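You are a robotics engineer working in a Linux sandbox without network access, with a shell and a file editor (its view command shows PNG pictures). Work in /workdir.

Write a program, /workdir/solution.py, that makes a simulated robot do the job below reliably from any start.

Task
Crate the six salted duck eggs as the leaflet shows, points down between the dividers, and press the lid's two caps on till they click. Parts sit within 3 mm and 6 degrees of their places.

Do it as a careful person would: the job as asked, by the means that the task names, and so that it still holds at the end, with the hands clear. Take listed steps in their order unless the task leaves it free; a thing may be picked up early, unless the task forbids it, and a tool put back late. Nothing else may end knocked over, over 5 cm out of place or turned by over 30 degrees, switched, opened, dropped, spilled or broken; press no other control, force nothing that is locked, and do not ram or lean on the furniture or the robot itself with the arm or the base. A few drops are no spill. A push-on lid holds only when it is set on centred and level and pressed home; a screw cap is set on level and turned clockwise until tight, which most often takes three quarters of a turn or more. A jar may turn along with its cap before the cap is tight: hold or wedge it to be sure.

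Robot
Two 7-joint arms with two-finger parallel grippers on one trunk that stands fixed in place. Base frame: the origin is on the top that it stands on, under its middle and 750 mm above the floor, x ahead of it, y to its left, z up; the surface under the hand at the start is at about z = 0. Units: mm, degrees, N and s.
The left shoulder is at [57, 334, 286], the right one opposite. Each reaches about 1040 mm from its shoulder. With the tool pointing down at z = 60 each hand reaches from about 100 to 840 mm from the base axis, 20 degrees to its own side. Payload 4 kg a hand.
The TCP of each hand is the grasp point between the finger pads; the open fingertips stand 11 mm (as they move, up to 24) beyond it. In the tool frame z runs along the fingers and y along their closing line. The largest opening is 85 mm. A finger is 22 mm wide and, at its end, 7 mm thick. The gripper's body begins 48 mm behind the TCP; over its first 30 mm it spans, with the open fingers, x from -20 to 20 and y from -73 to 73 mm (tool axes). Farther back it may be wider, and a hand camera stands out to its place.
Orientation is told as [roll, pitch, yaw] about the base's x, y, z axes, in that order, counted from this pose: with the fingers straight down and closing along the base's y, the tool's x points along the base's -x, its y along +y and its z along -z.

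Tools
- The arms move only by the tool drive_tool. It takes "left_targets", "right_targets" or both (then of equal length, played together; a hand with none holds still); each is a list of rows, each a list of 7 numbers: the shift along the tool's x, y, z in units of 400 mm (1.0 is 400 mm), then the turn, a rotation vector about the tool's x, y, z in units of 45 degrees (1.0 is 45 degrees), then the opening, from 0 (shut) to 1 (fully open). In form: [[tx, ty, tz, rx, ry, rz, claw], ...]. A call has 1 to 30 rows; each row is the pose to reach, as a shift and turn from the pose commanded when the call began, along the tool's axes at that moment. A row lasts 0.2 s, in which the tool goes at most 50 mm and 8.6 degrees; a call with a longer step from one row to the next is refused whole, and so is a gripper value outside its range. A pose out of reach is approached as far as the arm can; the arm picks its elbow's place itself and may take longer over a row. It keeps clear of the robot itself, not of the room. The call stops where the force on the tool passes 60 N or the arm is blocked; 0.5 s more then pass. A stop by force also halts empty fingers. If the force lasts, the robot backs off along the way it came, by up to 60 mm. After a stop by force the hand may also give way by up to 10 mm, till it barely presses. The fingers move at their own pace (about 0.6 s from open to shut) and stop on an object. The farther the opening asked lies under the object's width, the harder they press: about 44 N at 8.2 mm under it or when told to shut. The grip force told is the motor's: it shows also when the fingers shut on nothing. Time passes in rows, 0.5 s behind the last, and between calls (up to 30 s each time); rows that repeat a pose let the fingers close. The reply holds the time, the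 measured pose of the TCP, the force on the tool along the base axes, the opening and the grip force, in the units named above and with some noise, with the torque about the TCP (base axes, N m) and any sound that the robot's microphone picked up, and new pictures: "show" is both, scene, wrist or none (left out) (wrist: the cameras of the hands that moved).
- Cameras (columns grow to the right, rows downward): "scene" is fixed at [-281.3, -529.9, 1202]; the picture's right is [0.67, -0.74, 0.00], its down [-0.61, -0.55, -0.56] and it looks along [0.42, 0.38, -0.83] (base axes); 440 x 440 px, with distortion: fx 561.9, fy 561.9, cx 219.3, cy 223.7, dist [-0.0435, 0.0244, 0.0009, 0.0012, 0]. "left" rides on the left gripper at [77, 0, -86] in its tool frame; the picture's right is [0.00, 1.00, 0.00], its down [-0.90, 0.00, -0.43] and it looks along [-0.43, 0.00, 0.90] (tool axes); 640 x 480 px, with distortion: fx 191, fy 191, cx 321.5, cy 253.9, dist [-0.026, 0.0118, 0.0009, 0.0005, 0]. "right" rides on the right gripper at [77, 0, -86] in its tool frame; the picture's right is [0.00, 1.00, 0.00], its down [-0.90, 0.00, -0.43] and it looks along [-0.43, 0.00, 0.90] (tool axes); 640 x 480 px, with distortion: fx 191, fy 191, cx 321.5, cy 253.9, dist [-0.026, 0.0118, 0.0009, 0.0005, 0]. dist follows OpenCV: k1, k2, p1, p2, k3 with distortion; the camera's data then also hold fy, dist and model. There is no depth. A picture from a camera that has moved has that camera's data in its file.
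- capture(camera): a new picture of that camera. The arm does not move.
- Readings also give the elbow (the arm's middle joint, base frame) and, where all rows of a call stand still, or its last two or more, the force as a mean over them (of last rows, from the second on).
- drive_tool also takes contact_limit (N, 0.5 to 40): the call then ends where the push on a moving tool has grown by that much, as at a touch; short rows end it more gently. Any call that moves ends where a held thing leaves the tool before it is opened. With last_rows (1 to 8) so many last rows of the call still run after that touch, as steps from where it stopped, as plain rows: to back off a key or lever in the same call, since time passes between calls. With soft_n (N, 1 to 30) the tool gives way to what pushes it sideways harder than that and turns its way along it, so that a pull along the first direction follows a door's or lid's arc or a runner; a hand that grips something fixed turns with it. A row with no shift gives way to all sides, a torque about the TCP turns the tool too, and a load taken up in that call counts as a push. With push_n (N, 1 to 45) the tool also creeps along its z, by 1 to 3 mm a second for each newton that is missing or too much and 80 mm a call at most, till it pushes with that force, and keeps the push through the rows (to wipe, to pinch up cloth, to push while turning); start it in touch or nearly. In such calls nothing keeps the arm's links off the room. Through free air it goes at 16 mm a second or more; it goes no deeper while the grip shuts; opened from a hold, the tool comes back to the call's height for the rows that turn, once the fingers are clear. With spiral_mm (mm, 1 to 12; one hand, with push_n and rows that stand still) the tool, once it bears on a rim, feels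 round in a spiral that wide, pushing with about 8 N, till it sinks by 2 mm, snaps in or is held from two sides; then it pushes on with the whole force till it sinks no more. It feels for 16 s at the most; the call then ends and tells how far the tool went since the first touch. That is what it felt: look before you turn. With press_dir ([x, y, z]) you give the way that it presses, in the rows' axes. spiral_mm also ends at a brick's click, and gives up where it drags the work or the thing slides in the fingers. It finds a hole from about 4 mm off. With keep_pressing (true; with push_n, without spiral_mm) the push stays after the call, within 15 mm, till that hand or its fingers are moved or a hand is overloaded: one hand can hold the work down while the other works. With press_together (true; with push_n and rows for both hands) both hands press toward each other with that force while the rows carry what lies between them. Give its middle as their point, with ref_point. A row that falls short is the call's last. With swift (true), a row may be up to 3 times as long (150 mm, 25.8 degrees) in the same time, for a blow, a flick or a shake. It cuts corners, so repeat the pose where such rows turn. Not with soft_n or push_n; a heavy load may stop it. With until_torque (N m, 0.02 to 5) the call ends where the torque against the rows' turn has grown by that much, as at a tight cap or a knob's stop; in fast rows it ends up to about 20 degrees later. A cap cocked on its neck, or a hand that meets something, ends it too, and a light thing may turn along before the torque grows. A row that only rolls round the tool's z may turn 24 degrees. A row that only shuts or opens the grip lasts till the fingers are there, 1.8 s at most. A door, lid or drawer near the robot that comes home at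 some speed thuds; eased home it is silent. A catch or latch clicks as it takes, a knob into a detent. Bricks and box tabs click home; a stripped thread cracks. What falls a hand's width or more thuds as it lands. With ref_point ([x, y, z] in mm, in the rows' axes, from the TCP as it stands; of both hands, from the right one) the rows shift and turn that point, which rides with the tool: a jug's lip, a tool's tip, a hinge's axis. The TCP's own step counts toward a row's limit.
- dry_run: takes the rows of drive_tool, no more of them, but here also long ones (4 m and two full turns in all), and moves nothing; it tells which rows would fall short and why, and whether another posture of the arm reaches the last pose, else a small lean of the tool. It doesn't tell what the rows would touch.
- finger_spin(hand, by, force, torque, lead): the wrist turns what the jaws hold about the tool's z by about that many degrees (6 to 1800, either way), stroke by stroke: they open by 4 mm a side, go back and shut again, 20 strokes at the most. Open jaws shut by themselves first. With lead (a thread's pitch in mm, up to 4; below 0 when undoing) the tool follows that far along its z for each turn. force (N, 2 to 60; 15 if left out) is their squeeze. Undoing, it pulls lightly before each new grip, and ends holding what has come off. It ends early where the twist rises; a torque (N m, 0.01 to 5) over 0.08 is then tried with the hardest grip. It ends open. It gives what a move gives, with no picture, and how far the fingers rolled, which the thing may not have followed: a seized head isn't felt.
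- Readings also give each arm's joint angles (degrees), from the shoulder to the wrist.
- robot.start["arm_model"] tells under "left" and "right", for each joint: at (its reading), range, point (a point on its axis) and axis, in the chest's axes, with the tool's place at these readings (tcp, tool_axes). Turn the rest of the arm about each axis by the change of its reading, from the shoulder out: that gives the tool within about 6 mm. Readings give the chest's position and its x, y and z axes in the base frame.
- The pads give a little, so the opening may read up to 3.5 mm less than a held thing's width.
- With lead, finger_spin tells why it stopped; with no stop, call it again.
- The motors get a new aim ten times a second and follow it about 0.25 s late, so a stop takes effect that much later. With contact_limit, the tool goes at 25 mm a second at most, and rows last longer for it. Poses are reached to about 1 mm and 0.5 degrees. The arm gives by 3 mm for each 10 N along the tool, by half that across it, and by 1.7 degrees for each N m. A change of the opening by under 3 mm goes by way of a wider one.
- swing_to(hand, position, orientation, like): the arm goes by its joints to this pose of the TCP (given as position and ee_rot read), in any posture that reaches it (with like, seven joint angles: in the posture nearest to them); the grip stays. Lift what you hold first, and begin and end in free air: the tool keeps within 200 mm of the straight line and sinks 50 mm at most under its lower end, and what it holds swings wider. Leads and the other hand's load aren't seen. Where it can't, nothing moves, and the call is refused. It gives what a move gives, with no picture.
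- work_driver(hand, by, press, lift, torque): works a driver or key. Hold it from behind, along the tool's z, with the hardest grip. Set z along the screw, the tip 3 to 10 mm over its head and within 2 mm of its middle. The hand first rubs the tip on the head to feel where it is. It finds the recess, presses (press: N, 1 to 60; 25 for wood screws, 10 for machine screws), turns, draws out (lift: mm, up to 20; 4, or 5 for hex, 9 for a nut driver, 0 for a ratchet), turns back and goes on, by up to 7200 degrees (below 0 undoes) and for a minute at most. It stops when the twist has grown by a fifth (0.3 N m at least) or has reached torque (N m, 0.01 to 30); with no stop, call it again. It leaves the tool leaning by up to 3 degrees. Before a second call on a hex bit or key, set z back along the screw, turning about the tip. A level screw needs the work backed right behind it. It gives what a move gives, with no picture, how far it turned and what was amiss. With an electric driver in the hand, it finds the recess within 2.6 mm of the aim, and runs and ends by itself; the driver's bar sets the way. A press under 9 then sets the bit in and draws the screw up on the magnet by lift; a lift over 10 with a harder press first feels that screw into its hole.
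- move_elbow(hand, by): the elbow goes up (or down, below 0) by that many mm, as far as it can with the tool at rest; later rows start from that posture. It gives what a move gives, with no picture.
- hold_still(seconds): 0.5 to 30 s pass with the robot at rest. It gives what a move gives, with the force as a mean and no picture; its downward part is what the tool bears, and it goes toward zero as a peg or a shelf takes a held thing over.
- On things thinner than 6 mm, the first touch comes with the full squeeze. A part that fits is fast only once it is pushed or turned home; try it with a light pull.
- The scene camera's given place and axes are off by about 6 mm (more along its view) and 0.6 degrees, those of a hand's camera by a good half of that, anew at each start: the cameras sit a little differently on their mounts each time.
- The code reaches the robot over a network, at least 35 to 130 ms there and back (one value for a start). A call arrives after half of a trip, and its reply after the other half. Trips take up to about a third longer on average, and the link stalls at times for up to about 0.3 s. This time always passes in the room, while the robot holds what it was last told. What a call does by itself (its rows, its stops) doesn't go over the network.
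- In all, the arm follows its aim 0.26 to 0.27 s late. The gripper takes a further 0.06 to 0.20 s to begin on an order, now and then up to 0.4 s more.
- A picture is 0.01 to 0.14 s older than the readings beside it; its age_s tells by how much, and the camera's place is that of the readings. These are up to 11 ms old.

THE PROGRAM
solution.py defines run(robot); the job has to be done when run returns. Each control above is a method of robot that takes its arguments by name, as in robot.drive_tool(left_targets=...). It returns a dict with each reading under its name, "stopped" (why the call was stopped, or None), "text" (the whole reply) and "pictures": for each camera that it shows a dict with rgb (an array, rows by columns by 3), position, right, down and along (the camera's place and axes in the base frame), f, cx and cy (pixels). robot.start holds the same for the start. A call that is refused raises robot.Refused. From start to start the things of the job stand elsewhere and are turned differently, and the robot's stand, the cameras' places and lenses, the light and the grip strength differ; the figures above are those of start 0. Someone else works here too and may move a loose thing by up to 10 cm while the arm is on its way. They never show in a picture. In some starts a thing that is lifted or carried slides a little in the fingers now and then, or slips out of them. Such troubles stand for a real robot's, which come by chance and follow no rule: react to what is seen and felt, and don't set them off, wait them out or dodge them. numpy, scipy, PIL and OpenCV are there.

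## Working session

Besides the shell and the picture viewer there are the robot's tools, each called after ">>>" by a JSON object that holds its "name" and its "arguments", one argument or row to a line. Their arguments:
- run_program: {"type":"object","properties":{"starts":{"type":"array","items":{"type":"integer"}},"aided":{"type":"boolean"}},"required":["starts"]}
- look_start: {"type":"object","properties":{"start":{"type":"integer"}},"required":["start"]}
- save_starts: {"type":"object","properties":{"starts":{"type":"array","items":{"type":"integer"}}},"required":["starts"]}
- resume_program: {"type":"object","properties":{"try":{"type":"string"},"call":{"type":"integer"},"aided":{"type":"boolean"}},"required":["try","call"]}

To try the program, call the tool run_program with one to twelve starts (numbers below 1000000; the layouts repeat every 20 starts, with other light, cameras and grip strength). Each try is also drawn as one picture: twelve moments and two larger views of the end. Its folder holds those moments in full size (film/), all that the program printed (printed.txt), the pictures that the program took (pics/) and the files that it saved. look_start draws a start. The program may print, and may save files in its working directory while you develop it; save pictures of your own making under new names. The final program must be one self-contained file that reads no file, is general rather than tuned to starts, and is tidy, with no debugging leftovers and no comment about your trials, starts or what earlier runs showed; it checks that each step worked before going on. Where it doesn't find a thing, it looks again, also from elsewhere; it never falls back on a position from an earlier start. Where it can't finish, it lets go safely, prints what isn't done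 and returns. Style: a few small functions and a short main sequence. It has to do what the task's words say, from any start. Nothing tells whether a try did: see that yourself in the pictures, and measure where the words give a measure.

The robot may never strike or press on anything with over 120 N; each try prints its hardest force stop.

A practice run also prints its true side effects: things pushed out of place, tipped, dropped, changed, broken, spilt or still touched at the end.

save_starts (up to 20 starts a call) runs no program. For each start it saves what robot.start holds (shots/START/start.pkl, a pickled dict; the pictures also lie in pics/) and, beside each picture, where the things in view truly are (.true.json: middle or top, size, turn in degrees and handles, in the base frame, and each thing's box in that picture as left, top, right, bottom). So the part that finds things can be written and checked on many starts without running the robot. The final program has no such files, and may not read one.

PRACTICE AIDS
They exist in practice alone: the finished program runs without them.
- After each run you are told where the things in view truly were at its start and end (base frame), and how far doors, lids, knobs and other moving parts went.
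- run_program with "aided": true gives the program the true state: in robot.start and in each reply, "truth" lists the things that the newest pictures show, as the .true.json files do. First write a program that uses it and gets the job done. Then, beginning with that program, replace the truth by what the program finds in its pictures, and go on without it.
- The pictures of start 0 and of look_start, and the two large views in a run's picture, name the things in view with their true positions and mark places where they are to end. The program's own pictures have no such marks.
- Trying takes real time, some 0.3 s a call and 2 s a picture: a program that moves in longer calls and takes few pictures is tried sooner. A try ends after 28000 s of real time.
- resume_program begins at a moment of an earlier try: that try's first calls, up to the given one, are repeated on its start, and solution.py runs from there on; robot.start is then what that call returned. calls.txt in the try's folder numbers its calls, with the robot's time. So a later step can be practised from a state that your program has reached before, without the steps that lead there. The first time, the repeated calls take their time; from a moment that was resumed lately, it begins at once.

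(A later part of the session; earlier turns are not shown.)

```bash
cd /workdir && wc -l src/*.py && cat src/d_job.py
```

```text
  224 src/a_geometry.py
  166 src/b_vision.py
  162 src/c_hand.py
  547 src/d_job.py
 1099 total


# ---------------------------------------------------------------- the parts

def grips(centre, rise, length):
    """Hand poses in a part's frame, upright and leaning about centre; a leaning fingertip needs to rise."""
    return [pose(z=rise * np.sin(np.radians(lean))) @ pose(*centre, pitch=lean) @ pose(z=length)
            for lean in range(0, 45, 5)]


def end_first(half):
    """A divider's way into its slots: one end, then the other."""
    slope = pose(z=-19, pitch=np.degrees(3.7 / half)) @ pose(z=19)
    return [pose(x, 0, z) @ slope for x, z in ((-1.5, 44), (-1.5, 30), (2, 30), (2, 23))] + [pose(0.5, 0, 19)]


@dataclass(eq=False)
class Kind:
    name: str
    shape: Shape
    rest: float                  # height of its frame where it is laid out
    least: float                 # least share of its outline that has to be seen
    top: float = None            # it is sought by the edges at this height ...
    tint: tuple = None           # ... or by this colour
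    levels: tuple = (-9, 0, 9)   # how much higher it may be when it is not where it was laid out
    seats: list = None           # its places, in the crate's frame
    width: float = 0             # between the fingers
    grips: list = None
    turns: tuple = (0, 180)      # yaws at which it may be picked up
    seatings: tuple = (0, 180)   # yaws at which it may be put in
    carried: float = 175         # the hand's height with it, which clears the crate's posts
    way: list = None             # poses on the way down to its seat
    slant: float = 0             # the watching camera's angle to the closing line
    swing: float = 4             # how far it may have turned in the fingers
    pushes: tuple = (8, 12, 16)  # the forces with which it is pushed down, one after another
    drop: float = 0              # it is let go this high over its seat
    plate: bool = False          # whether it lies flat when it has fallen
    fallen: Shape = None         # the shape that is fitted then


ANY_YAW = range(0, 360, 15)
CRATE = Kind("crate", crate_shape(), 0, 0.55, top=40.6)
LONG = Kind("long divider", divider_shape(84.6, (-SLOT_X, SLOT_X), 1), 29, 0.38, tint=(0, 0, -0.7),
            seats=[pose(z=30)], width=4, grips=grips((0, 0, 0), 11, 24), way=end_first(85),
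            plate=True, fallen=divider_shape(84.6, (-SLOT_X, SLOT_X), 1, stress=3))
SHORT = replace(LONG, name="short divider", shape=divider_shape(55.6, (0,), -1),
                seats=[pose(SLOT_X * s, 0, 30, yaw=90) for s in BOTH],
                grips=grips((18, 0, 0), 11, 24), way=end_first(56), fallen=divider_shape(55.6, (0,), -1, stress=3))
EGG = Kind("egg", egg_shape(), 40, 0.45, tint=(-5, 5, 0), levels=(-18, -9, 0),
           seats=[pose(x, y, 43.2, yaw=np.copysign(45, -x * y)) for x, y in CELLS],
           width=45, grips=grips((0, 0, -4), 10, 21.7), turns=ANY_YAW,
           carried=165, way=[pose(z=42)], slant=65, swing=0, pushes=(2.5,), drop=12)
LID = Kind("lid", lid_shape(), 8, 0.55, top=45, seats=[pose(z=RIM)],
           width=14, grips=grips((0, 0, 47), 11, 24), carried=190, way=[pose(z=68)])
CAP = Kind("cap", cap_shape(), 18, 0.45, tint=(1.3, -2.6, 1.3), levels=(-8, 0, 78),
           seats=[pose(POST_X * s, 0, POST_TOP - 3) for s in BOTH],
           width=23, grips=grips((0, 0, 2), 7, 16), turns=ANY_YAW, seatings=ANY_YAW,
           carried=160, way=[pose(z=22)], slant=65, swing=2, pushes=(18, 26, 36), fallen=cap_silhouette())
SHUT_CRATE = replace(CRATE, shape=CRATE.shape.topped(LID.shape, RIM), least=0.45, top=RIM + LID.top)
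STEPS = [kind for kind in (LONG, SHORT, EGG, LID, CAP) for _ in kind.seats]


def sight(view, kind, rough=False):
    """The poses of all things of this kind in a picture, the clearest first; rough if their height is unsure."""
    search, found = search_colour if kind.tint else search_edges, []
    fits = [fit([view], kind.shape, guess, (3, 3, 3 * rough, 0, 0, 2)) for level in (kind.levels if rough else (0,))
            for guess in search(view, kind.shape, kind.rest + level, kind.tint or kind.top)]
    if rough and kind.plate:
        fits += [(guess, 1, None) for lie in ((20, 22), (35, 9)) for guess in search_plate(view, kind.shape, *lie)]
    for frame, score, _ in sorted(fits, key=lambda f: -f[1]):
        if score > kind.least and all(distance(frame, other) > 20 for other in found):
            found.append(frame)
    return found


def locate(views, kind, guess, spread, blockers=(), pivot=None):
    frame, score, _ = fit(views, kind.shape, guess, spread, blockers, pivot)
    if score < kind.least:
        raise Trouble(f"the {kind.name} is not where it was expected")
    return frame


def locate_fallen(views, kind, guess, blockers=()):
    """The pose of a part that lies near guess, any way up."""
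    def settle(frame):
        for spread in np.outer((6, 4, 3, 2, 1), (1, 1, 1, sway, sway, 3)):
            frame, score, _ = fit(views, shape, frame, spread, blockers, pose(*frame[:3, 3]))
        return 0.1 * (tilt(frame) > 135) - score, frame

    if not views:
        raise Trouble(f"the {kind.name} is hidden")
    shape, sway = kind.fallen or kind.shape, 0 if kind is CAP else 3
    ways = [pose(), pose(roll=180), *(pose(pitch=90, yaw=yaw) for yaw in range(0, 360, 45))]
    if kind.plate:
        ways = [pose(x) for x in (-20, 0, 20)] + [pose(roll=roll) for roll in (-110, -70, 70, 110)]
    for view in views:
        view.saturate(6 if kind is EGG or kind.plate else 2)  # these may be as bright as what they lie on
    best = guess
    for _ in range(2):
        _, best = cheapest(settle(pose(*best[:3, 3], yaw=numbers(guess)[5]) @ way) for way in ways)
    return locate(views, replace(kind, shape=shape, least=0.47 if kind.plate else 0.55), best, (0,) * 6, blockers)


def right_way_round(views, cap, last):
    """A cap's ends look much alike. A dark middle shows the open one on top; on its side it points as it last did."""
    def red(view, radius):
        return sample(view.rgb, view.project(cap[:3, 3] + circle(0, 0, 10, radius)[None, :, :3]))[..., 0].mean()

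    if np.median([red(view, 2) / red(view, 8.5) for view in views]) < 0.6:
        return pose(*cap[:3, 3], roll=180)
    return cap @ pose(roll=180) if cap[:3, 2] @ (*last[:2, 2], 1) < -0.3 else cap


def egg_offset(views, seat, blockers):
    """How an egg leans in its cell, in the frame of its seat."""
    egg, score, _ = fit(views, EGG.shape, seat, (0, 0, 0, 8, 8, 0), blockers, raised(seat, -10))
    offset = inv(seat) @ (egg if score > 0.55 else locate_fallen(views, EGG, seat, blockers))
    lean = unit(np.cross((0, 0, 1), offset[:3, 2])) * tilt(offset)
    offset[:3, :3] = Rotation.from_rotvec(lean, degrees=True).as_matrix()
    return offset


def easiest(hand, place, yaws, grip):
    """Of a part's equivalent poses the one that is easiest to hold by this grip, after its cost."""
    def cost(frame):
        crossing = max(0, -hand.side * frame[1, 2])
        return hand.strain(frame) + (2 * crossing) ** 2

    return cheapest((cost(place @ pose(yaw=yaw) @ grip), place @ pose(yaw=yaw)) for yaw in yaws)


def meeting(hand, edge_grip, face_grip):
    """Where a divider is best passed from this hand to the other, each leaning in from its side, after the cost."""
    def option(x, yaw):
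        place = pose(x, 0, 200, roll=45 * side, yaw=yaw + 90 * (side - hand.side))
        return hand.strain(place @ edge_grip) + hand.other.strain(place @ face_grip) + abs(yaw) / 100, place

    side = np.sign(edge_grip[1, 2])
    return cheapest(itertools.starmap(option, itertools.product((330, 380), range(-45, 50, 15))))


def within(frame, other, half_x, half_y):
    return (abs((inv(frame) @ other)[:2, 3]) < (half_x, half_y)).all()


def clear_turns(kind, part, obstacles):
    """The yaws at which the fewest obstacles are in the fingers' way."""
    clashes = [sum(within(part @ pose(yaw=turn), other, 30, 50) for other in obstacles) for turn in kind.turns]
    return [turn for turn, count in zip(kind.turns, clashes) if count == min(clashes)]


# ---------------------------------------------------------------- the job

# From where a hand looks for things: x, y toward its own side, pitch.
CRATE_VANTAGES = [(300, 40, -12), (370, 40, 0), (250, -70, -10), (300, 150, -8), (260, 40, -15)]
PART_VANTAGES = [(x, y + 250, pitch) for x, y, pitch in CRATE_VANTAGES] + [(370, 10, 0), (200, 10, -10)]


class Packer:
    """The two hands, and what they know of the crate."""

    def __init__(self, robot):
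        self.errors = (Trouble, robot.Refused)
        self.hands = self.left, self.right = Hand(robot, "left", 1), Hand(robot, "right", -1)
        self.left.other, self.right.other = self.right, self.left
        self.crate, self.crate_kind, self.packed = None, CRATE, []
        self.worker, self.seat = self.right, None
        self.snags = []   # where a finger was in the grips that failed
        self.nests = {}   # for each kind, a place where one was laid out
        self.astray = []  # the kinds of the parts that were reached for and are not packed

    def persist(self, action, *arguments, tries=6):
        for tries_left in reversed(range(tries)):
            try:
                return action(*arguments)
            except self.errors as trouble:
                if not tries_left:
                    raise
                print(f"Trying again: {trouble}")

    def is_loose(self, part, anywhere=False):
        """Whether a part lies beside the crate or on its lid; or, for a divider, anywhere but in a packed one."""
        if anywhere:
            return all(norm((inv(seat) @ part)[1:3, 3]) > 15 for _, seat in self.contents())
        on_lid = part[2, 3] > RIM + LID.top and all(distance(part, seat) > 15 for _, seat in self.contents())
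        return within(self.crate, part, 116, 71) == on_lid

    def survey(self, first, kind, rough=False):
        """Look for the crate, or for loose parts, and yield what is seen from one vantage after another."""
        hands, vantages = ([first, first.other], PART_VANTAGES) if kind.seats else ([first], CRATE_VANTAGES)
        for hand, (x, y, pitch) in itertools.product(hands, vantages):
            vantage = pose(x, y * hand.side, 230, pitch=pitch, yaw=180)
            hand.other.make_way(vantage)
            hand.station(vantage)
            view = hand.look()
            lids = sight(view, LID) if kind.plate else []  # a lid's gaps look like dividers
            found = [part for part in sight(view, kind, rough) if not any(within(lid, part, 116, 71) for lid in lids)]
            if found := [part for part in found if not kind.seats or self.is_loose(part, tilt(part) > 45)]:
                yield found

    def find(self, hand, kind, rough=False):
        for found in self.survey(hand, kind, rough):
            return found
        raise Trouble(f"no {kind.name} is to be seen")

    def calibrate(self, hand):
        """See the crate from three sides: that tells both its place and how the camera sits on the hand."""
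        views = hand.look_round(self.find(hand, CRATE, True)[0], 30)
        seen = [sight(view, CRATE, True) for view in views]
        if not all(seen):
            raise Trouble("the crate is not where it was expected")
        system = np.vstack([np.c_[-view.camera[:3, :3], np.eye(3, 2)] for view in views])
        *shift, x, y = np.linalg.lstsq(system, np.concatenate([poses[0][:3, 3] for poses in seen]), rcond=None)[0]
        for view in views:
            view.camera = view.camera @ pose(*shift)
        self.crate, score, rest = fit(views, CRATE.shape, pose(x, y, yaw=numbers(seen[1][0])[5]), (1, 1, 0, 0, 0, 1),
                                      camera_spread=(1.5, 1.5, 1.5, 0.4, 0.4, 0.4))
        if score < 0.75:
            raise Trouble("the three views of the crate do not agree")
        hand.mount = hand.mount @ pose(*shift) @ rest

    def find_crate(self, hand):
        """Seek the crate anew; of its two equivalent poses keep the one that it had."""
        found = self.find(hand, self.crate_kind)[0]
        self.crate = min(found, found @ pose(yaw=180), key=lambda frame: turn_between(frame, self.crate))

    @property
    def goal(self):
        return self.crate @ self.seat

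    def contents(self):
        return [(kind.shape, self.crate @ seat) for kind, seat in self.packed]

    def blockers(self):
        return [(CRATE.shape, self.crate), *self.contents()]

    def free_seats(self, kind):
        return [seat for seat in kind.seats if all(distance(seat, taken) > 1 for _, taken in self.packed)]

    def inspect(self, *blockers):
        """Take a picture with each hand, update the crate's pose from both, and align each of them with it."""
        views = [hand.look() for hand in self.hands]
        shape, blockers = self.crate_kind.shape, [*self.contents(), *blockers]
        crate = fit(views, shape, self.crate, (2, 2, 0, 0, 0, 1), blockers)[0]
        for view in views:
            fit([view], shape, crate, (0,) * 6, blockers, camera_spread=(0.4, 0.4, 0.4, 0.1, 0.1, 0.1))
        self.crate = locate(views, self.crate_kind, crate, (0,) * 6, blockers)
        return views

    def scout(self, kind):
        return self.left if kind is EGG else self.right

    def choose(self, kind, part, *others):
        """Settle a part's seat and its hand; returns its pose and the grip with the least strain."""
        scout, turns = self.scout(kind), clear_turns(kind, part, [*others, *self.snags])
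        free = sorted(self.free_seats(kind), key=lambda seat: -scout.reach(self.crate @ seat))
        nearer = sum(scout.reach(other) < scout.reach(part) for other in others)
        self.seat = free[min(nearer, len(free) - 1)]  # the most cramped parts get the roomiest seats

        def option(hand, grip):
            cost, turned = easiest(hand, part, turns, grip)
            cost += easiest(hand, self.goal, kind.seatings, grip)[0]
            return cost + tilt(grip) / 20 + (hand is not scout), hand, turned, grip

        _, self.worker, part, grip = cheapest(option(hand, grip) for hand in self.hands for grip in kind.grips)
        return part, grip

    def pick(self, kind, part, grip):
        hand = self.worker
        sought = replace(kind, least=0) if kind in self.astray else kind  # the crate may hide a part that has fallen
        self.snags.append(part @ grip @ pose(y=45))
        hand.other.make_way(part)
        hand.opening = kind.width + 20
        hand.travel(raised(part @ grip, 50))
        part = locate([hand.look()], sought, part, (3, 3, 0, 0, 0, 1.5), self.blockers(), pose(*part[:3, 3]))
        self.nests[kind] = max(part, self.nests.get(kind, part), key=self.scout(kind).reach)
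        self.astray.append(kind)
        hand.opening = kind.width + 13
        hand.move(raised(part @ grip, 30), part @ grip, step=5, contact_limit=4)
        if distance(hand.frame, part @ grip) > 4:
            raise Trouble(f"the fingers met something by the {kind.name}")
        part = locate([hand.look()], sought, part, (1, 1, 0, 0, 0, 1), self.blockers(), pose(*part[:3, 3]))
        hand.grip(kind.width - 9)
        hand.load, hand.source = inv(grip), part
        hand.load[:3, 3] = carry(inv(hand.frame), part[:3, 3]) * (1, 0, 1)
        if not (abs(hand.gap - kind.width) < 4.5 and hand.rise(40, step=10) and hand.holds()):
            hand.grip(max(hand.gap, kind.width) + 20)
            raise Trouble(f"the {kind.name} is not in the fingers")
        self.snags.pop()

    def lower(self, kind):
        """Take the load along its way, then push it down ever harder; tells whether it has come home."""
        def height():
            return (hand.frame @ hand.load - self.goal)[2, 3] - kind.drop

        hand = self.worker
        stops = [self.goal @ stop @ inv(hand.load) for stop in (*kind.way, pose(z=kind.drop + 4))]
        hand.sounds.clear()
        if hand.move(stops[0]) and hand.move(*stops, step=3, contact_limit=8):
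            hand.move(stops[-1])
        for force in kind.pushes:
            if -4 < height() < 11 and hand.holds():
                hand.rise(-height() - 0.7 * force, step=1, contact_limit=force)
                if height() < 3.5 and hand.holds() and (kind is not CAP or hand.clicked()):
                    return True
        return False

    def hover(self, kind):
        """Bring the working hand over the seat, and the other one near to watch."""
        hand = self.worker
        self.seat = inv(self.crate) @ easiest(hand, self.goal, kind.seatings, inv(hand.load))[1]
        hover = raised(self.goal @ kind.way[0] @ inv(hand.load), 5)
        hand.other.make_way(hover)
        hand.travel(hover, kind.carried)
        hand.other.watch(hover, kind.slant)
        return hover

    def insert(self, kind):
        """Bring a part down into a seat; the hand is still there at the end."""
        self.worker.other.make_way()
        if self.worker.holds():
            self.find_crate(self.worker.other)
        elif kind is EGG and kind in self.astray and self.adopt_egg():
            return
        elif parts := self.seek(kind):
            self.pick(kind, *self.choose(kind, *parts))
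        if kind.plate and self.worker.gap > 20:
            self.hand_over(kind)
        hand, hover = self.worker, self.hover(kind)
        held = hand.frame @ hand.load
        hand.load = inv(hand.frame) @ locate(self.inspect((kind.shape, held)), replace(kind, least=0.35), held,
                                             (3, 1, 3, 0, kind.swing, 0), pivot=hand.frame @ pose(z=-15))
        if not self.lower(kind):
            hand.rise(hover[2, 3] - hand.aim[2, 3], step=10)
            raise Trouble(f"the {kind.name} did not go home")

    def check(self, kind):
        """Rise a little and tell how the part sits, in the frame of its seat."""
        self.worker.rise(20)
        views, blockers = self.inspect((kind.shape, self.goal)), self.blockers()
        if kind is EGG:
            return egg_offset(views, self.goal, blockers)
        offset = inv(self.goal) @ locate(views, kind, self.goal, (1, 1, 2, 1, 2, 1), blockers, raised(self.goal, -10))
        if norm(offset[:3, 3]) > 3 or tilt(offset) > 6:
            raise Trouble(f"the {kind.name} does not sit right")
        return offset

    def release(self, kind):
        self.worker.grip(kind.width + 5)
        self.worker.rise(35, step=20)
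        return self.persist(self.check, kind)

    def straighten(self, offset):
        """Turn a leaning egg upright in its cell, by 12 degrees at most, from a grip that leans half as far."""
        hand, share = self.worker, min(1, 12 / tilt(offset))
        half, whole = (self.goal @ between(np.eye(4), offset, 1, turn) for turn in (share / 2, share))
        grip = min(EGG.grips, key=lambda g: hand.strain(self.goal @ g) + tilt(g) / 20)
        fingertips = carry(half @ grip, box(-11, 11, -32, 32, -fingertip(EGG.width), 0))
        grip = raised(half @ grip, DIVIDER_TOP + 1.5 - fingertips[:, 2].min())
        hand.move(raised(grip, 30))
        hand.move(raised(grip, 25), grip, step=3, contact_limit=4)
        hand.grip(EGG.width - 9)
        hand.load = inv(hand.frame) @ whole
        if hand.rise(6) and hand.holds():
            self.lower(replace(EGG, way=[pose(z=7)], drop=0))

    def put_back(self):
        """Set down what is held where it came from, or where it first touches on its way down."""
        hand = self.worker
        if hand.holds():
            place = raised(hand.source @ inv(hand.load), -3)
            hand.other.make_way(place)
            hand.travel(raised(place, 191 - place[2, 3]), 190)
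            hand.move(place, step=3, contact_limit=3)
            hand.grip(hand.gap + 10)

    def hindrance(self, hand, frame, fingers):
        """How much the crate, the leaflet behind it, the other arm and what was met before are in a hand's way."""
        corners = abs(carry(inv(self.crate) @ frame, fingers.corners))
        room = [POST_ROOM] if self.free_seats(SHORT) else [POST_ROOM, BOX_ROOM, HANDLE_ROOM]
        depth = max((size - abs(corners - (x, 0, 0))).min(1).max() for x, size in room)
        snags = sum(within(frame, snag, 20, 50) for snag in self.snags)
        beyond, crowding = carry(frame, CAMERA)[0] - FAR_X, 180 - norm((carry(frame, WRIST) - hand.other.shoulder)[:2])
        return max(0, depth) ** 2 / 10 + max(0, beyond) / 6 + max(0, crowding) / 2 + 6 * snags

    def pick_fallen(self, kind, part):
        """Grip a part so that it can be put back where its kind was laid out, more upright by up to 65 degrees.
        A twisted grip is for one that lies against an obstacle, and only serves to move it."""
        def option(hand, turned, twist, slant, shift):
            fall = abs(heading(turned[2, 2::-2]))
            grip = pose(pitch=fall) @ pose(yaw=twist) @ pose(shift, pitch=slant)
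            width = max(kind.width, np.ptp(kind.shape.corners @ grip[:3, 1]) if twist else 0)
            grip = grip @ kind.grips[0] @ pose(z=3 - (width - kind.width) / 2.5)
            lean = fall if twist else max(0, fall + slant - 45)
            rest = pose(z=-12, pitch=-lean) @ pose(z=12) if lean < 45 else pose(pitch=-lean)
            cost, nest = easiest(hand, self.nests[kind], kind.turns, rest @ grip)
            cost += hand.strain(turned @ grip) + self.hindrance(hand, turned @ grip, fingers)
            cost += lean / 10 + abs(slant) / 30 + abs(shift) / 6 + (hand is not self.scout(kind))
            return cost, hand, turned, grip, width, nest @ rest

        fingers = gripper_shape(kind.width + 20)
        level = [part @ pose(yaw=turn) for turn in kind.turns]
        level = [frame for frame in level if frame[2, 0] > max(other[2, 0] for other in level) - 0.001]
        twists = range(0, 360, 30) if kind in (EGG, CAP) and len(level) < 3 else (0,)
        ways = itertools.product(self.hands, level, twists, range(-20, 40, 10), (-6, 0, 6))
        cost, self.worker, part, grip, width, nest = cheapest(itertools.starmap(option, ways))
        if cost > 40 or tilt(part @ grip) > 35:
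            raise Trouble(f"the {kind.name} cannot be gripped as it lies")
        self.pick(replace(kind, width=width, least=0), part, grip)
        self.worker.source = nest

    def pick_flat(self, kind, part):
        """Take a divider that lies flat by its edges, 60 mm from where the other hand is to take it."""
        def option(hand, face, turn, slant):
            turned = part @ pose(yaw=face)
            fall = heading(turned[2, 2:0:-1])
            roll = fall - np.clip(1.3 * (fall - np.copysign(90, fall)), -11, 11)
            grip = pose(kind.grips[0][0, 3] - 60, roll=-roll) @ pose(pitch=slant, yaw=turn)
            grip = grip @ pose(z=17.5 - abs(abs(roll) - 90) / 3 + abs(slant) / 6)
            cost = easiest(hand, turned, (0,), grip)[0] + self.hindrance(hand, turned @ grip, fingers)
            return cost + meeting(hand, grip, kind.grips[0])[0] + abs(slant) / 15, hand, turned, grip

        fingers = gripper_shape(58)
        ways = itertools.product(self.hands, kind.turns, kind.turns, range(-30, 40, 10))
        cost, self.worker, part, grip = cheapest(itertools.starmap(option, ways))
        if cost > 40:
            raise Trouble(f"the {kind.name} cannot be gripped as it lies")
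        self.pick(replace(kind, width=37, least=0), part, grip)

    def hand_over(self, kind):
        """Pass a divider that is held by its edges to the other hand, which takes it by its faces."""
        giver, taker = self.worker, self.worker.other
        grip = min(kind.grips, key=lambda g: easiest(taker, self.goal, kind.seatings, g)[0] + tilt(g) / 20)
        giver.travel(meeting(giver, inv(giver.load), grip)[1] @ inv(giver.load))
        target = giver.frame @ giver.load @ grip
        taker.opening, taker.load, taker.source = kind.width + 20, inv(grip), self.nests[kind]
        taker.travel(target @ pose(z=60))
        if taker.move(target, step=5, contact_limit=4):
            taker.grip(kind.width - 9)
        self.worker = taker if taker.holds() else giver
        idle = self.worker.other
        idle.grip(idle.gap + 20)
        idle.move(idle.aim @ pose(z=70), step=10)
        if idle is taker:
            raise Trouble(f"the {kind.name} did not change hands")

    def examine(self, kind, guesses):
        """Look at one likely place after another from three sides, and yield the pose of the part that lies there."""
        for guess in guesses:
            with suppress(Trouble):
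                views = (self.left if guess[1, 3] > 0 else self.right).look_round(guess, -25)
                views = [view for view in views if view.shows(carry(guess, [(0, 0, 9)]), self.blockers())]
                part = locate_fallen(views, kind, guess, self.blockers())
                if self.is_loose(part, kind.plate) == self.is_loose(guess, kind.plate):
                    yield right_way_round(views, part, self.worker.source) if kind is CAP else part

    def restore(self, kind):
        """Like find, but a close look makes sure of the first part. If none stands, a fallen one is picked up."""
        for guesses in self.survey(self.scout(kind), replace(kind, least=0.25), True):
            fallen = []
            for part in self.examine(kind, sorted(guesses, key=lambda guess: guess[0, 3] > FAR_X)[:4]):
                if tilt(part) < 15 and abs(part[2, 3] - kind.rest) < 3:
                    part = pose(*part[:2, 3], kind.rest, yaw=numbers(part)[5])
                    return [part, *(other for other in guesses if distance(other, part) > 30)]
                fallen.append(part)
            if fallen:
                self.nests.setdefault(kind, pose(*fallen[0][:2, 3], kind.rest))
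                (self.pick_flat if kind.plate and tilt(fallen[0]) > 35 else self.pick_fallen)(kind, fallen[0])
                return []
        with suppress(Trouble):
            return self.find(self.scout(kind), kind)
        raise Lost(f"no {kind.name} is to be seen")

    def seek(self, kind):
        """The poses of the loose parts that stand, after setting one up if need be; none if a flat one is in hand."""
        if kind not in self.astray:
            with suppress(Trouble):
                return self.find(self.scout(kind), kind)
            self.astray.append(kind)
        for _ in range(8):
            parts = self.restore(kind)
            if parts or kind.plate:
                self.seat = self.free_seats(kind)[0]
                return parts
            self.put_back()
        raise Trouble(f"the {kind.name} does not stay upright")

    def adopt_egg(self):
        """Tell whether an egg has fallen into a free cell. If so, the hands go there as if they had put it in."""
        self.worker = self.left
        self.find_crate(self.worker)
        eggs = [egg for view in self.worker.look_round(self.crate, 30) for egg in sight(view, replace(EGG, least=0.2))]
        for self.seat in self.free_seats(EGG):
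            for egg in self.examine(EGG, [egg for egg in eggs if distance(egg, self.goal) < 15][:1]):
                if tilt(egg) > 30:
                    self.seat = self.seat @ pose(yaw=heading((inv(self.goal) @ egg)[:3, 2]))
                options = [(easiest(hand, self.goal, EGG.seatings, grip)[0] + tilt(grip) / 20, hand, grip)
                           for hand in self.hands for grip in EGG.grips]
                _, self.worker, grip = cheapest(options)
                self.worker.load = inv(grip)
                self.hover(EGG)
                return True
        return False

    def deliver(self, kind):
        """Insert a part; one that would not go in is first put back, to be gripped afresh."""
        self.put_back()
        self.persist(self.insert, kind, tries=3)

    def pack(self, kind):
        self.persist(self.deliver, kind, tries=4)
        offset = self.release(kind)
        for _ in range(20):
            if kind is EGG and tilt(offset) > 3.5:
                self.straighten(offset)
                offset = self.release(kind)
        if tilt(offset) > 6:
            raise Trouble(f"the {kind.name} does not stand upright")
        self.packed.append((kind, self.seat))
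        self.astray.remove(kind)
        self.snags.clear()
        if kind is LID:
            self.crate_kind = SHUT_CRATE

    def withdraw(self):
        """Put back what is still held, and take the hands clear."""
        self.put_back()
        self.worker.other.make_way()
        self.worker.make_way()


def run(robot):
    packer = Packer(robot)
    try:
        for hand in packer.hands:
            packer.persist(hand.get_ready)
        for hand in packer.hands:
            packer.persist(packer.calibrate, hand)
        for kind in STEPS:
            packer.pack(kind)
        print("The crate is packed and both caps have clicked.")
    except (Lost, *packer.errors) as trouble:
        print(f"Stopped: {trouble}. Not done:", ", ".join(kind.name for kind in STEPS[len(packer.packed):]))
    try:
        packer.persist(packer.withdraw)
    except packer.errors as trouble:
        print(f"The hands are not clear: {trouble}")
```

```bash
cd /workdir && grep -H "Trying again: no " runs/042_*/log.txt | head -30; ls runs | tail -30; cat dev/B; cat dev/P
```

```text
runs/042_start102/log.txt:    PRINT Trying again: no cap is to be seen
runs/042_start102/log.txt:    PRINT Trying again: no cap is to be seen
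runs/042_start105/log.txt:    PRINT Trying again: no cap is to be seen
runs/042_start105/log.txt:    PRINT Trying again: no cap is to be seen
runs/042_start108/log.txt:    PRINT Trying again: no cap is to be seen
runs/042_start117/log.txt:    PRINT Trying again: no egg is to be seen
runs/042_start117/log.txt:    PRINT Trying again: no egg is to be seen
runs/042_start117/log.txt:    PRINT Trying again: no egg is to be seen
runs/042_start117/log.txt:    PRINT Trying again: no egg is to be seen
runs/042_start117/log.txt:    PRINT Trying again: no egg is to be seen
runs/042_start117/log.txt:    PRINT Trying again: no egg is to be seen
runs/042_start117/log.txt:    PRINT Trying again: no egg is to be seen
runs/042_start117/log.txt:    PRINT Trying again: no egg is to be seen
045_start219
045_start220
045_start221
045_start222
045_start223
046_start5224
046_start5225
046_start5226
046_start5227
046_start5228
046_start5229
046_start5230
046_start5231
046_start5232
046_start5233
046_start5234
046_start5235
047_start5227
048_start5227
049_start100
049_start103
049_start106
049_start108
049_start111
049_start112
050_start100
051_start106
052_start111
053_start112
054_start112
#!/bin/bash
cd /workdir; cat src/*.py $* dev/hooks.py > solution.py; python3 -c "import solution"
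#!/usr/bin/env python3
"compact trouble list: P RUNNO [start]"
import sys,re,glob,itertools
for f in sorted(glob.glob(f'/workdir/runs/{int(sys.argv[1]):03d}_start{"".join(sys.argv[2:]) or "*"}/log.txt')):
    out=[]; n=0
    for l in open(f):
        l=l.strip()
        if l[:1].isdigit(): n=l.split()[0]
        if 'left the tool' in l: out.append((n,'SLIP'))
        elif m:=re.search(r'would meet the (\w+)|joint \d at its end|passed its|blocked|REFUSED',l):
            if 'move_' not in l: out.append((n,'<'+m.group(0).replace('would meet the ','')+'>'))
        if 'PRINT' in l and 'packed' not in l: out.append((n,re.sub(r'PRINT |Trying again: |the | is to be| on its way| Not done.*| was| is| it| where','',l)[:60]))
        if 'FINAL' in l: out.append((n,l))
    o=[]
    for k,g in itertools.groupby(out,key=lambda e:e[1]):
        g=list(g); o.append(f'@{g[0][0]} {k}'+(f' x{len(g)}' if len(g)>1 else ''))
    print(f.split('/')[3][9:]+':','; '.join(o if len(o)<26 else o[:22]+['...']+o[-2:]))
```

```bash
cd /workdir && cat src/a_geometry.py src/b_vision.py
```

```text
"""Crate six salted duck eggs: long divider, short dividers, eggs, lid, caps.

Every part is located by fitting its edges to the hand cameras' pictures. One hand
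works while the other watches from the side. Poses are 4 x 4 matrices; mm, degrees, N.
"""
import itertools
import re
from contextlib import suppress
from dataclasses import dataclass, replace

import cv2
import numpy as np
from scipy import fft, ndimage
from scipy.spatial import ConvexHull
from scipy.spatial.transform import Rotation

inv, norm = np.linalg.inv, np.linalg.norm
BOTH = (-1, 1)


class Trouble(Exception):
    """A step did not work."""


class Lost(Exception):
    """A part was sought everywhere in vain, so that trying again is of no use."""


def cheapest(options):
    """Of tuples that begin with their cost, the one that costs least."""
    return min(options, key=lambda option: option[0])


# ---------------------------------------------------------------- poses

def pose(x=0.0, y=0.0, z=0.0, roll=0.0, pitch=0.0, yaw=0.0):
    frame = np.eye(4)
    frame[:3, :3] = Rotation.from_euler("xyz", [roll, pitch, yaw], degrees=True).as_matrix()
    frame[:3, 3] = x, y, z
    return frame


def numbers(frame):
    """x, y, z, roll, pitch and yaw of a pose."""
    return np.r_[frame[:3, 3], Rotation.from_matrix(frame[:3, :3]).as_euler("xyz", degrees=True)]


def carry(frame, points):
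    return np.asarray(points) @ frame[:3, :3].T + frame[:3, 3]


def raised(frame, by):
    return pose(z=by) @ frame


def heading(vector):
    return np.degrees(np.arctan2(vector[1], vector[0]))


def wrap(angle):
    return (angle + 180) % 360 - 180


def unit(vectors):
    return vectors / (norm(vectors, axis=-1, keepdims=True) + 1e-12)


def angle_between(a, b):
    return np.degrees(np.arccos(np.clip(a @ b, -1, 1)))


def tilt(frame):
    return angle_between(frame[:3, 2], (0, 0, 1))


def distance(a, b):
    return norm(a[:3, 3] - b[:3, 3])


# ---------------------------------------------------------------- the parts' shapes

def line(a, b, step=4):
    """Rows of point and direction along a straight edge."""
    a, b = np.array(a, float), np.array(b, float)
    count = max(1, round(norm(b - a) / step))
    return np.array([np.r_[a + (b - a) * (k + 0.5) / count, unit(b - a)] for k in range(count)])


def polygon(corners):
    return np.vstack([line(a, b) for a, b in zip(corners, np.roll(corners, 1, axis=0))])


def rectangle(x0, x1, y0, y1, z):
    return polygon([(x0, y0, z), (x1, y0, z), (x1, y1, z), (x0, y1, z)])


def circle(x, y, z, radius, count=24):
    a = np.linspace(0, 2 * np.pi, count, endpoint=False)
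    return np.c_[x + radius * np.cos(a), y + radius * np.sin(a), z + 0 * a, -np.sin(a), np.cos(a), 0 * a]


def lathe(x, y, heights, radii):
    """Rows of point and outward normal on a body of revolution."""
    out = circle(0, 0, 0, 1, 72)[:, :3]
    return np.vstack([np.c_[(x, y, z) + r * out, unit(dz * out - (0, 0, dr))] for z, r, dz, dr
                      in zip(heights, radii, np.gradient(heights), np.gradient(radii))])


def box(x0, x1, y0, y1, z0, z1):
    return np.array(list(itertools.product((x0, x1), (y0, y1), (z0, z1))), float)


def drum(x, y, z0, z1, radius):
    return np.vstack([circle(x, y, z, radius, 12)[:, :3] for z in (z0, z1)])


class Shape:
    """Convex solids that hide what is behind them, sharp edges, and a smooth skin."""

    def __init__(self, solids, edges=(), skin=()):
        self.pieces, self.corners = (solids, edges, skin), np.vstack(solids)
        self.solids = [np.unique(ConvexHull(s).equations.round(4), axis=0) for s in solids]
        self.edges = np.vstack([np.zeros((0, 6)), *edges])
        self.skin = np.vstack([np.zeros((0, 6)), *skin])

    def topped(self, other, height):
        """This shape with another one on it, at that height."""
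        return Shape(*([*own, *(rows + height * np.eye(rows.shape[1])[2] for rows in added)]
                       for own, added in zip(self.pieces, other.pieces)))

    def outline(self, eye):
        """The edges and the skin's silhouette as seen from eye."""
        sight = unit(self.skin[:, :3] - eye)
        rim = abs((sight * self.skin[:, 3:]).sum(1)) < 0.045
        return np.vstack([self.edges, np.c_[self.skin[rim, :3], np.cross(sight[rim], self.skin[rim, 3:])]])

    def hides(self, eye, points):
        hidden = np.zeros(len(points), bool)
        for planes in self.solids:
            rate = (points - eye) @ planes[:, :3].T + 1e-9
            meet = -(planes[:, :3] @ eye + planes[:, 3] + 0.3) / rate
            hidden |= np.where(rate < 0, meet, 0).max(1) < np.where(rate > 0, meet, 1).min(1)
        return hidden


POST_X, POST_TOP, RIM, SLOT_X, DIVIDER_TOP = 98, 101, 41, 29, 49
BOX_ROOM, HANDLE_ROOM, POST_ROOM = (0, (118, 73, 86)), (0, (50, 17, 113)), (POST_X, (20, 20, 110))  # x, half sizes
CELLS = [(x, y) for x in (-58, 0, 58) for y in (-29.5, 29.5)]


def crate_shape():
    solids = [box(86 * s, 110 * s, -65, 65, 0, 40.6) for s in BOTH]
    solids += [box(-110, 110, 57 * s, 65 * s, 0, 40.6) for s in BOTH]
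    solids += [drum(POST_X * s, 0, RIM, POST_TOP, 5) for s in BOTH]
    edges = [rectangle(-109.8, 109.8, -64.8, 64.8, 40.6), rectangle(-86.2, 86.2, -57.2, 57.2, 40.6)]
    edges += [circle(x, y, 25.1, 21.5) for x, y in CELLS]
    return Shape(solids, edges, [lathe(POST_X * s, 0, np.arange(46, 97, 4.0), np.full(13, 5.0)) for s in BOTH])


def lid_shape():
    solids, edges = [box(-40, 40, -7, 7, 45, 70), box(-87, 87, -8, 8, 40, 45)], []
    batten = (87.2, 0), (108.6, 0), (108.6, 39.7), (87.2, 39.7)
    for s in BOTH:
        solids += [box(-108.6, 108.6, 18.2 * s, 43.7 * s, 40, 45), drum(POST_X * s, 0, 0, 46, 12),
                   box(87.2 * s, 108.6 * s, -64.7, 64.7, -3, 39.7)]
        edges += [rectangle(-108.6, 108.6, 18.2 * s, 43.7 * s, 45), line((-86, 7.9 * s, 45), (86, 7.9 * s, 45)),
                  circle(POST_X * s, 0, 46.2, 12), circle(POST_X * s, 0, 46.2, 5.5)]
        for t in BOTH:
            edges.append(polygon([(x * s, 64.7 * t, z) for x, z in batten]))
            edges += [line((x * s, 45 * t, 39.7), (x * s, 64.7 * t, 39.7)) for x in (87.2, 108.6)]
            edges += [line((x * s, 12 * t, 0), (x * s, 64.7 * t, 0)) for x in (87.2, 108.6)]
    return Shape(solids, edges)


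def divider_shape(half, notches, side, stress=0):
    """A plate about its middle, notched half way from above (side 1) or from below (-1).
    With stress the notches count that many times more, which tells its top from its bottom."""
    notch = [(-4.6, 18.7), (-2.7, 16.7), (-2.7, -1), (2.7, -1), (2.7, 16.7), (4.6, 18.7)]
    profile = [(half, 18.7), (half, -18.7), (-half, -18.7), (-half, 18.7)]
    profile += [(n + x, z) for n in notches for x, z in notch]
    edges = [polygon([(x, 1.8 * s, z * side) for x, z in profile]) for s in BOTH]
    edges += [line((x, -1, z * side), (x, 1, z * side), 0.5) for x, z in profile if abs(z) > 18]
    stops = [-half] + [n + 2.7 * s for n in notches for s in BOTH] + [half]
    edges += stress * [line((x, 1.8 * s, -side), (x, 1.8 * s, 16.7 * side)) for x in stops[1:-1] for s in BOTH]
    teeth = [box(a, b, -1.9, 1.9, -16.7, 16.7) for a, b in zip(stops[::2], stops[1::2])]
    return Shape([box(-half, half, -1.9, 1.9, -18.7 * side, -side)] + teeth, edges)


def egg_shape():
    """An egg about its middle, point down."""
    t = -np.cos(np.linspace(0, np.pi, 49))
    skin = lathe(0, 0, 31 * t, 22.35 * np.sqrt(1 - t * t) * (1 + 0.14 * t))
    return Shape([skin.reshape(49, 72, 6)[::6, ::6, :3].reshape(-1, 3)], skin=[skin[144:-144]])


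def cap_shape():
    """A cap about its middle, without its shallow dome."""
    edges = [circle(0, 0, z, radius, 48) for z, radius in ((8, 11.4), (-10, 11.4), (-10, 5.3))]
    return Shape([drum(0, 0, -10, 8, 11.4)], edges, [lathe(0, 0, np.arange(-9, 8, 2.0), np.full(9, 11.4))])


def cap_silhouette():
    """A cap with its dome and no inner edges, which are too faint when it lies on its side."""
    a = np.radians(np.arange(0, 90, 5))
    heights = np.r_[-9.5 - 0.5 * np.sin(a[::-1]), -8:7, 7.5 + 2.5 * np.sin(a)]
    radii = np.r_[10.9 + 0.5 * np.cos(a[::-1]), np.full(15, 11.4), 11.4 * np.sqrt(np.cos(a))]
    return Shape([drum(0, 0, -10, 8, 11.4)], skin=[lathe(0, 0, heights, radii)])


def fingertip(gap):
    """How far the fingertips stand beyond the TCP."""
    return np.interp(gap, [0, 23, 45, 60, 85], [24, 24, 21.7, 18.6, 11])


def gripper_shape(gap):
    half, tip = gap / 2, fingertip(gap)
    solids = [box(-18, 18, -22, 22, 49, 80), box(-33, 33, -38, 38, 76, 320)]
    for s in BOTH:
        solids.append(box(-12.5, 12.5, (half - 0.5) * s, (half + 10) * s, -tip - 1.5, 40 - tip))
        solids.append(np.vstack([box(-9, 9, (half + 6) * s, (half + 15) * s, 14 - tip, 30 - tip),
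                                 box(-20, 20, (half - 0.5) * s, (half + 32) * s, 40 - tip, 60 - tip),
                                 box(-20, 20, 6 * s, 50 * s, 72, 90)]))
    return Shape(solids)


# ---------------------------------------------------------------- seeing

CELL = 2.5
TABLE = np.mgrid[60:620:CELL, -600:600:CELL].transpose(1, 2, 0)


class View:
    """A picture, its camera's pose, and the (shape, pose) pairs of the hands that block it."""

    def __init__(self, picture, mount, hands):
        self.picture, self.hands = picture, hands
        self.camera = pose(*picture["position"])
        axes = np.transpose([picture[key] for key in ("right", "down", "along")])
        self.camera[:3, :3] = Rotation.from_matrix(axes).as_matrix()
        self.camera = self.camera @ mount
        self.rgb = cv2.GaussianBlur(np.float32(picture["rgb"]), (0, 0), 0.8)
        self.saturate(2)

    def saturate(self, gain):
        """Prepare the image in which edges are sought, with its colours that many times stronger."""
        grey = self.rgb.mean(2, keepdims=True)
        self.vivid = (grey + gain * (self.rgb - grey)) * (120 / max(20, np.percentile(grey, 75)))

    def project(self, points):
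        """Pixels of base-frame points; what is behind the camera lands outside the picture."""
        local = carry(inv(self.camera), points)
        x, y = (np.clip(local[..., k] / np.maximum(local[..., 2], 1e-3), -3, 3) for k in (0, 1))
        lens, r = self.picture, x * x + y * y
        k1, k2, p1, p2, k3 = lens.get("dist", np.zeros(5))
        gain = 1 + r * (k1 + r * (k2 + r * k3))
        x, y = x * gain + 2 * p1 * x * y + p2 * (r + 2 * x * x), y * gain + p1 * (r + 2 * y * y) + 2 * p2 * x * y
        return np.stack([lens["f"] * x + lens["cx"], lens.get("fy", lens["f"]) * y + lens["cy"]], -1)

    def shows(self, points, blockers=()):
        pixels = self.project(points)
        seen = ((pixels > 4) & (pixels < np.array(self.rgb.shape[1::-1]) - 5)).all(1)
        for shape, frame in [*self.hands, *blockers]:
            back = inv(frame)
            seen[seen] = ~shape.hides(carry(back, self.camera[:3, 3]), carry(back, points[seen]))
        return seen

    def plan(self, image, height):
        """The image laid flat on the level plane at that height, and where it is valid."""
        points = np.dstack([TABLE, np.full(TABLE.shape[:2], height)])
        seen = self.shows(points[::4, ::4].reshape(-1, 3)).reshape(points[::4, ::4, 0].shape)
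        return sample(image, self.project(points)), np.kron(ndimage.binary_erosion(seen), np.ones((4, 4)))

    def edge_peaks(self, pixels, normals, offsets):
        """Strength, 0 to 1, of the edges that cross each normal at each offset."""
        tangents = normals[:, None, ::-1] * (1, -1)
        spots = pixels[:, None] + normals[:, None] * offsets[:, None]

        def slope(step, side):
            return norm(sum(sample(self.vivid, spots + k * side + step) - sample(self.vivid, spots + k * side - step)
                            for k in (-1, 0, 1)), axis=2) / 3

        across, along = slope(0.75 * normals[:, None], tangents), slope(0.75 * tangents, normals[:, None])
        strength = np.maximum(across - 1.5 * along, 0) ** 2
        peak = across >= ndimage.maximum_filter1d(across, 7, axis=1, mode="constant", cval=np.inf)
        return peak * strength / (strength + 36)


def sample(image, pixels):
    return cv2.remap(image, np.float32(pixels), None, cv2.INTER_CUBIC, borderMode=cv2.BORDER_REPLICATE)


def edge_evidence(view, shape, frame, pivot, blockers, offsets):
    """For each visible outline point: the edges near it, and how far it moves across itself
    for a step of the thing about pivot (six columns) and of the camera (six more)."""
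    outline = shape.outline(carry(inv(frame), view.camera[:3, 3]))
    outline = outline[view.shows(carry(frame, outline[:, :3]), [(shape, frame), *blockers])]
    if len(outline) == 0:
        return np.zeros((0, len(offsets))), np.zeros((0, 12))
    points = carry(frame, outline[:, :3])
    pixels = view.project(points)
    normals = unit(view.project(carry(frame, outline[:, :3] + 0.1 * outline[:, 3:])) - pixels)[:, ::-1] * (1, -1)
    steps = [about @ pose(*step) @ inv(about) for about, size in ((pivot, 0.01), (view.camera, -0.01))
             for step in np.eye(6) * size]
    rates = [((view.project(carry(step, points)) - pixels) * normals).sum(1) * 100 for step in steps]
    return view.edge_peaks(pixels, normals, offsets), np.transpose(rates)


def best_step(peaks, rates, offsets, spread, moved):
    """The step that lays the outline on the most edges: random trials, then least squares."""
    trials = np.random.default_rng(0).normal(size=(1500, 12)) * spread * np.linspace(0, 1.2, 1500)[:, None]
    blurred = ndimage.gaussian_filter1d(ndimage.maximum_filter1d(peaks, 5, axis=1), 3, axis=1, mode="constant")
    bins = np.clip(np.rint((trials @ rates.T - offsets[0]) * 4), 0, len(offsets) - 1).astype(int)
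    step = trials[blurred[np.arange(len(peaks)), bins].sum(1).argmax()]
    for width in (2, 1.5, 1, 1, 0.7, 0.7, 0.7):
        nearness = peaks * np.exp(-0.5 * ((offsets - (rates @ step)[:, None]) / width) ** 2)
        weight, scaled = nearness.max(1), rates * spread
        pull = scaled.T @ (weight * offsets[nearness.argmax(1)]) - moved / np.maximum(spread, 1e-9)
        step = spread * np.linalg.solve(scaled.T * weight @ scaled + np.eye(12), pull)
    return step, weight.sum() / max(len(weight), 25)


def fit(views, shape, frame, spread, blockers=(), pivot=None, camera_spread=(0,) * 6):
    """Refine a pose that is unsure by spread (about pivot). Returns the pose, the share of the
    outline that lies on edges, and the correction that was made to the views' cameras."""
    spread, moved, mount = np.r_[spread, camera_spread], np.zeros(12), np.eye(4)
    pivot = frame if pivot is None else pivot
    for reach in (14, 5, 3):
        offsets = np.arange(-reach, reach + 0.1, 0.25)
        evidence = [edge_evidence(view, shape, frame, pivot, blockers, offsets) for view in views]
        step, score = best_step(*map(np.vstack, zip(*evidence)), offsets, spread, moved)
        moved += step
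        frame, pivot = pivot @ pose(*step[:6]) @ inv(pivot) @ frame, pivot @ pose(*step[:6])
        mount = mount @ pose(*step[6:])
        for view in views:
            view.camera = view.camera @ pose(*step[6:])
    return frame, score, mount


def summits(scores, count):
    """Indices of the highest local maxima of a map of the table."""
    cells = np.argwhere((scores == ndimage.maximum_filter(scores, 7)) & (scores > 0))
    return sorted(map(tuple, cells), key=lambda cell: -scores[cell])[:count]


def search_edges(view, shape, rest, top):
    """Likely poses of a thing that rests at that height, from the level edges of its top."""
    plan, valid = view.plan(view.vivid, rest + top)
    dx, dy = np.gradient(cv2.GaussianBlur(plan, (0, 0), 0.8), axis=(0, 1))
    field = ((dx + 1j * dy) ** 2).sum(2)
    spectrum = fft.fft2(np.complex64(field * valid / (abs(field) + 60)))
    edges = shape.edges[(abs(shape.edges[:, 2] - top) < 2) & (abs(shape.edges[:, 5]) < 0.1)]
    places, ways = edges[:, :2] @ (1, 1j) / CELL, edges[:, 3:5] @ (1, 1j)
    yaws, scores = np.arange(-180, 0, 2.5), []
    for turn in np.exp(1j * np.radians(yaws)):
        stencil, cells = np.zeros_like(spectrum), np.round(places * turn)
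        stencil[cells.real.astype(int), cells.imag.astype(int)] = -(ways * turn) ** 2
        scores.append(fft.ifft2(spectrum * fft.fft2(stencil).conj()).real)
    best = np.argmax(scores, 0)
    return [pose(*TABLE[cell], rest, yaw=yaws[best[cell]]) for cell in summits(np.max(scores, 0), 4)]


def search_colour(view, shape, rest, tint):
    """Likely poses of a thing that rests at that height: patches that stand out in that
    mix of red, green and blue, and keep its size over several thresholds."""
    length, width, tall = np.ptp(shape.corners, axis=0)
    paring = 0.35 * (width - 3)  # this parts round things that touch
    image = np.float32(np.log(view.rgb + 4) @ tint)
    plans, valid = np.stack([view.plan(image, rest + min(0.36 * tall, 15) * s) for s in (-1, 0, 1)], 1)
    plan = ndimage.grey_closing(np.where(valid, plans, image.max()).min(0), 4)
    votes, yaws = np.zeros((2, *plan.shape))
    for level in np.arange(np.percentile(plans[valid > 0], 70) + 0.15, image.max(), 0.06):
        cores = ndimage.distance_transform_edt(plan > level) * CELL > paring
        for contour in cv2.findContours(np.uint8(cores).T.copy(), cv2.RETR_LIST, cv2.CHAIN_APPROX_NONE)[0]:
            (x, y), (a, b), yaw = cv2.minAreaRect(contour)
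            fits = np.allclose(np.sort((a, b)) * CELL + 2 * paring, (width, length), atol=13)
            if fits and cv2.contourArea(contour, oriented=True) <= 0:
                votes[round(x), round(y)] += 1
                yaws[round(x), round(y)] = yaw + 90 * (a < b)
    support = ndimage.gaussian_filter(votes, 2) * (votes > 0) - 0.1
    return [pose(*TABLE[cell], rest, yaw=yaws[cell]) for cell in summits(support, 12)]


def search_plate(view, shape, rest, width):
    """Likely places of a fallen divider: rectangles of nearly its length that are reddish brown throughout."""
    plan, valid = view.plan(np.float32(np.log(view.rgb + 4) @ (3, -5, 1.8)), rest)
    plan = ndimage.grey_closing(np.float32((plan - np.percentile(plan[valid > 0], 85) - 0.05) * valid), 4)
    yaws, offsets = np.arange(0, 180, 7.5), np.mgrid[-30:31, -30:31].transpose(1, 2, 0) * CELL
    stencils = [(abs(offsets @ pose(yaw=yaw)[:2, :2]) < (0.8 * shape.corners.max(), width / 2)).all(2) for yaw in yaws]
    scores = ndimage.gaussian_filter([cv2.erode(plan, np.uint8(stencil)) for stencil in stencils], (0, 1, 1))
    return [pose(*TABLE[cell], rest, 90, 0, yaws[scores.argmax(0)[cell]]) for cell in summits(scores.max(0), 6)]
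```

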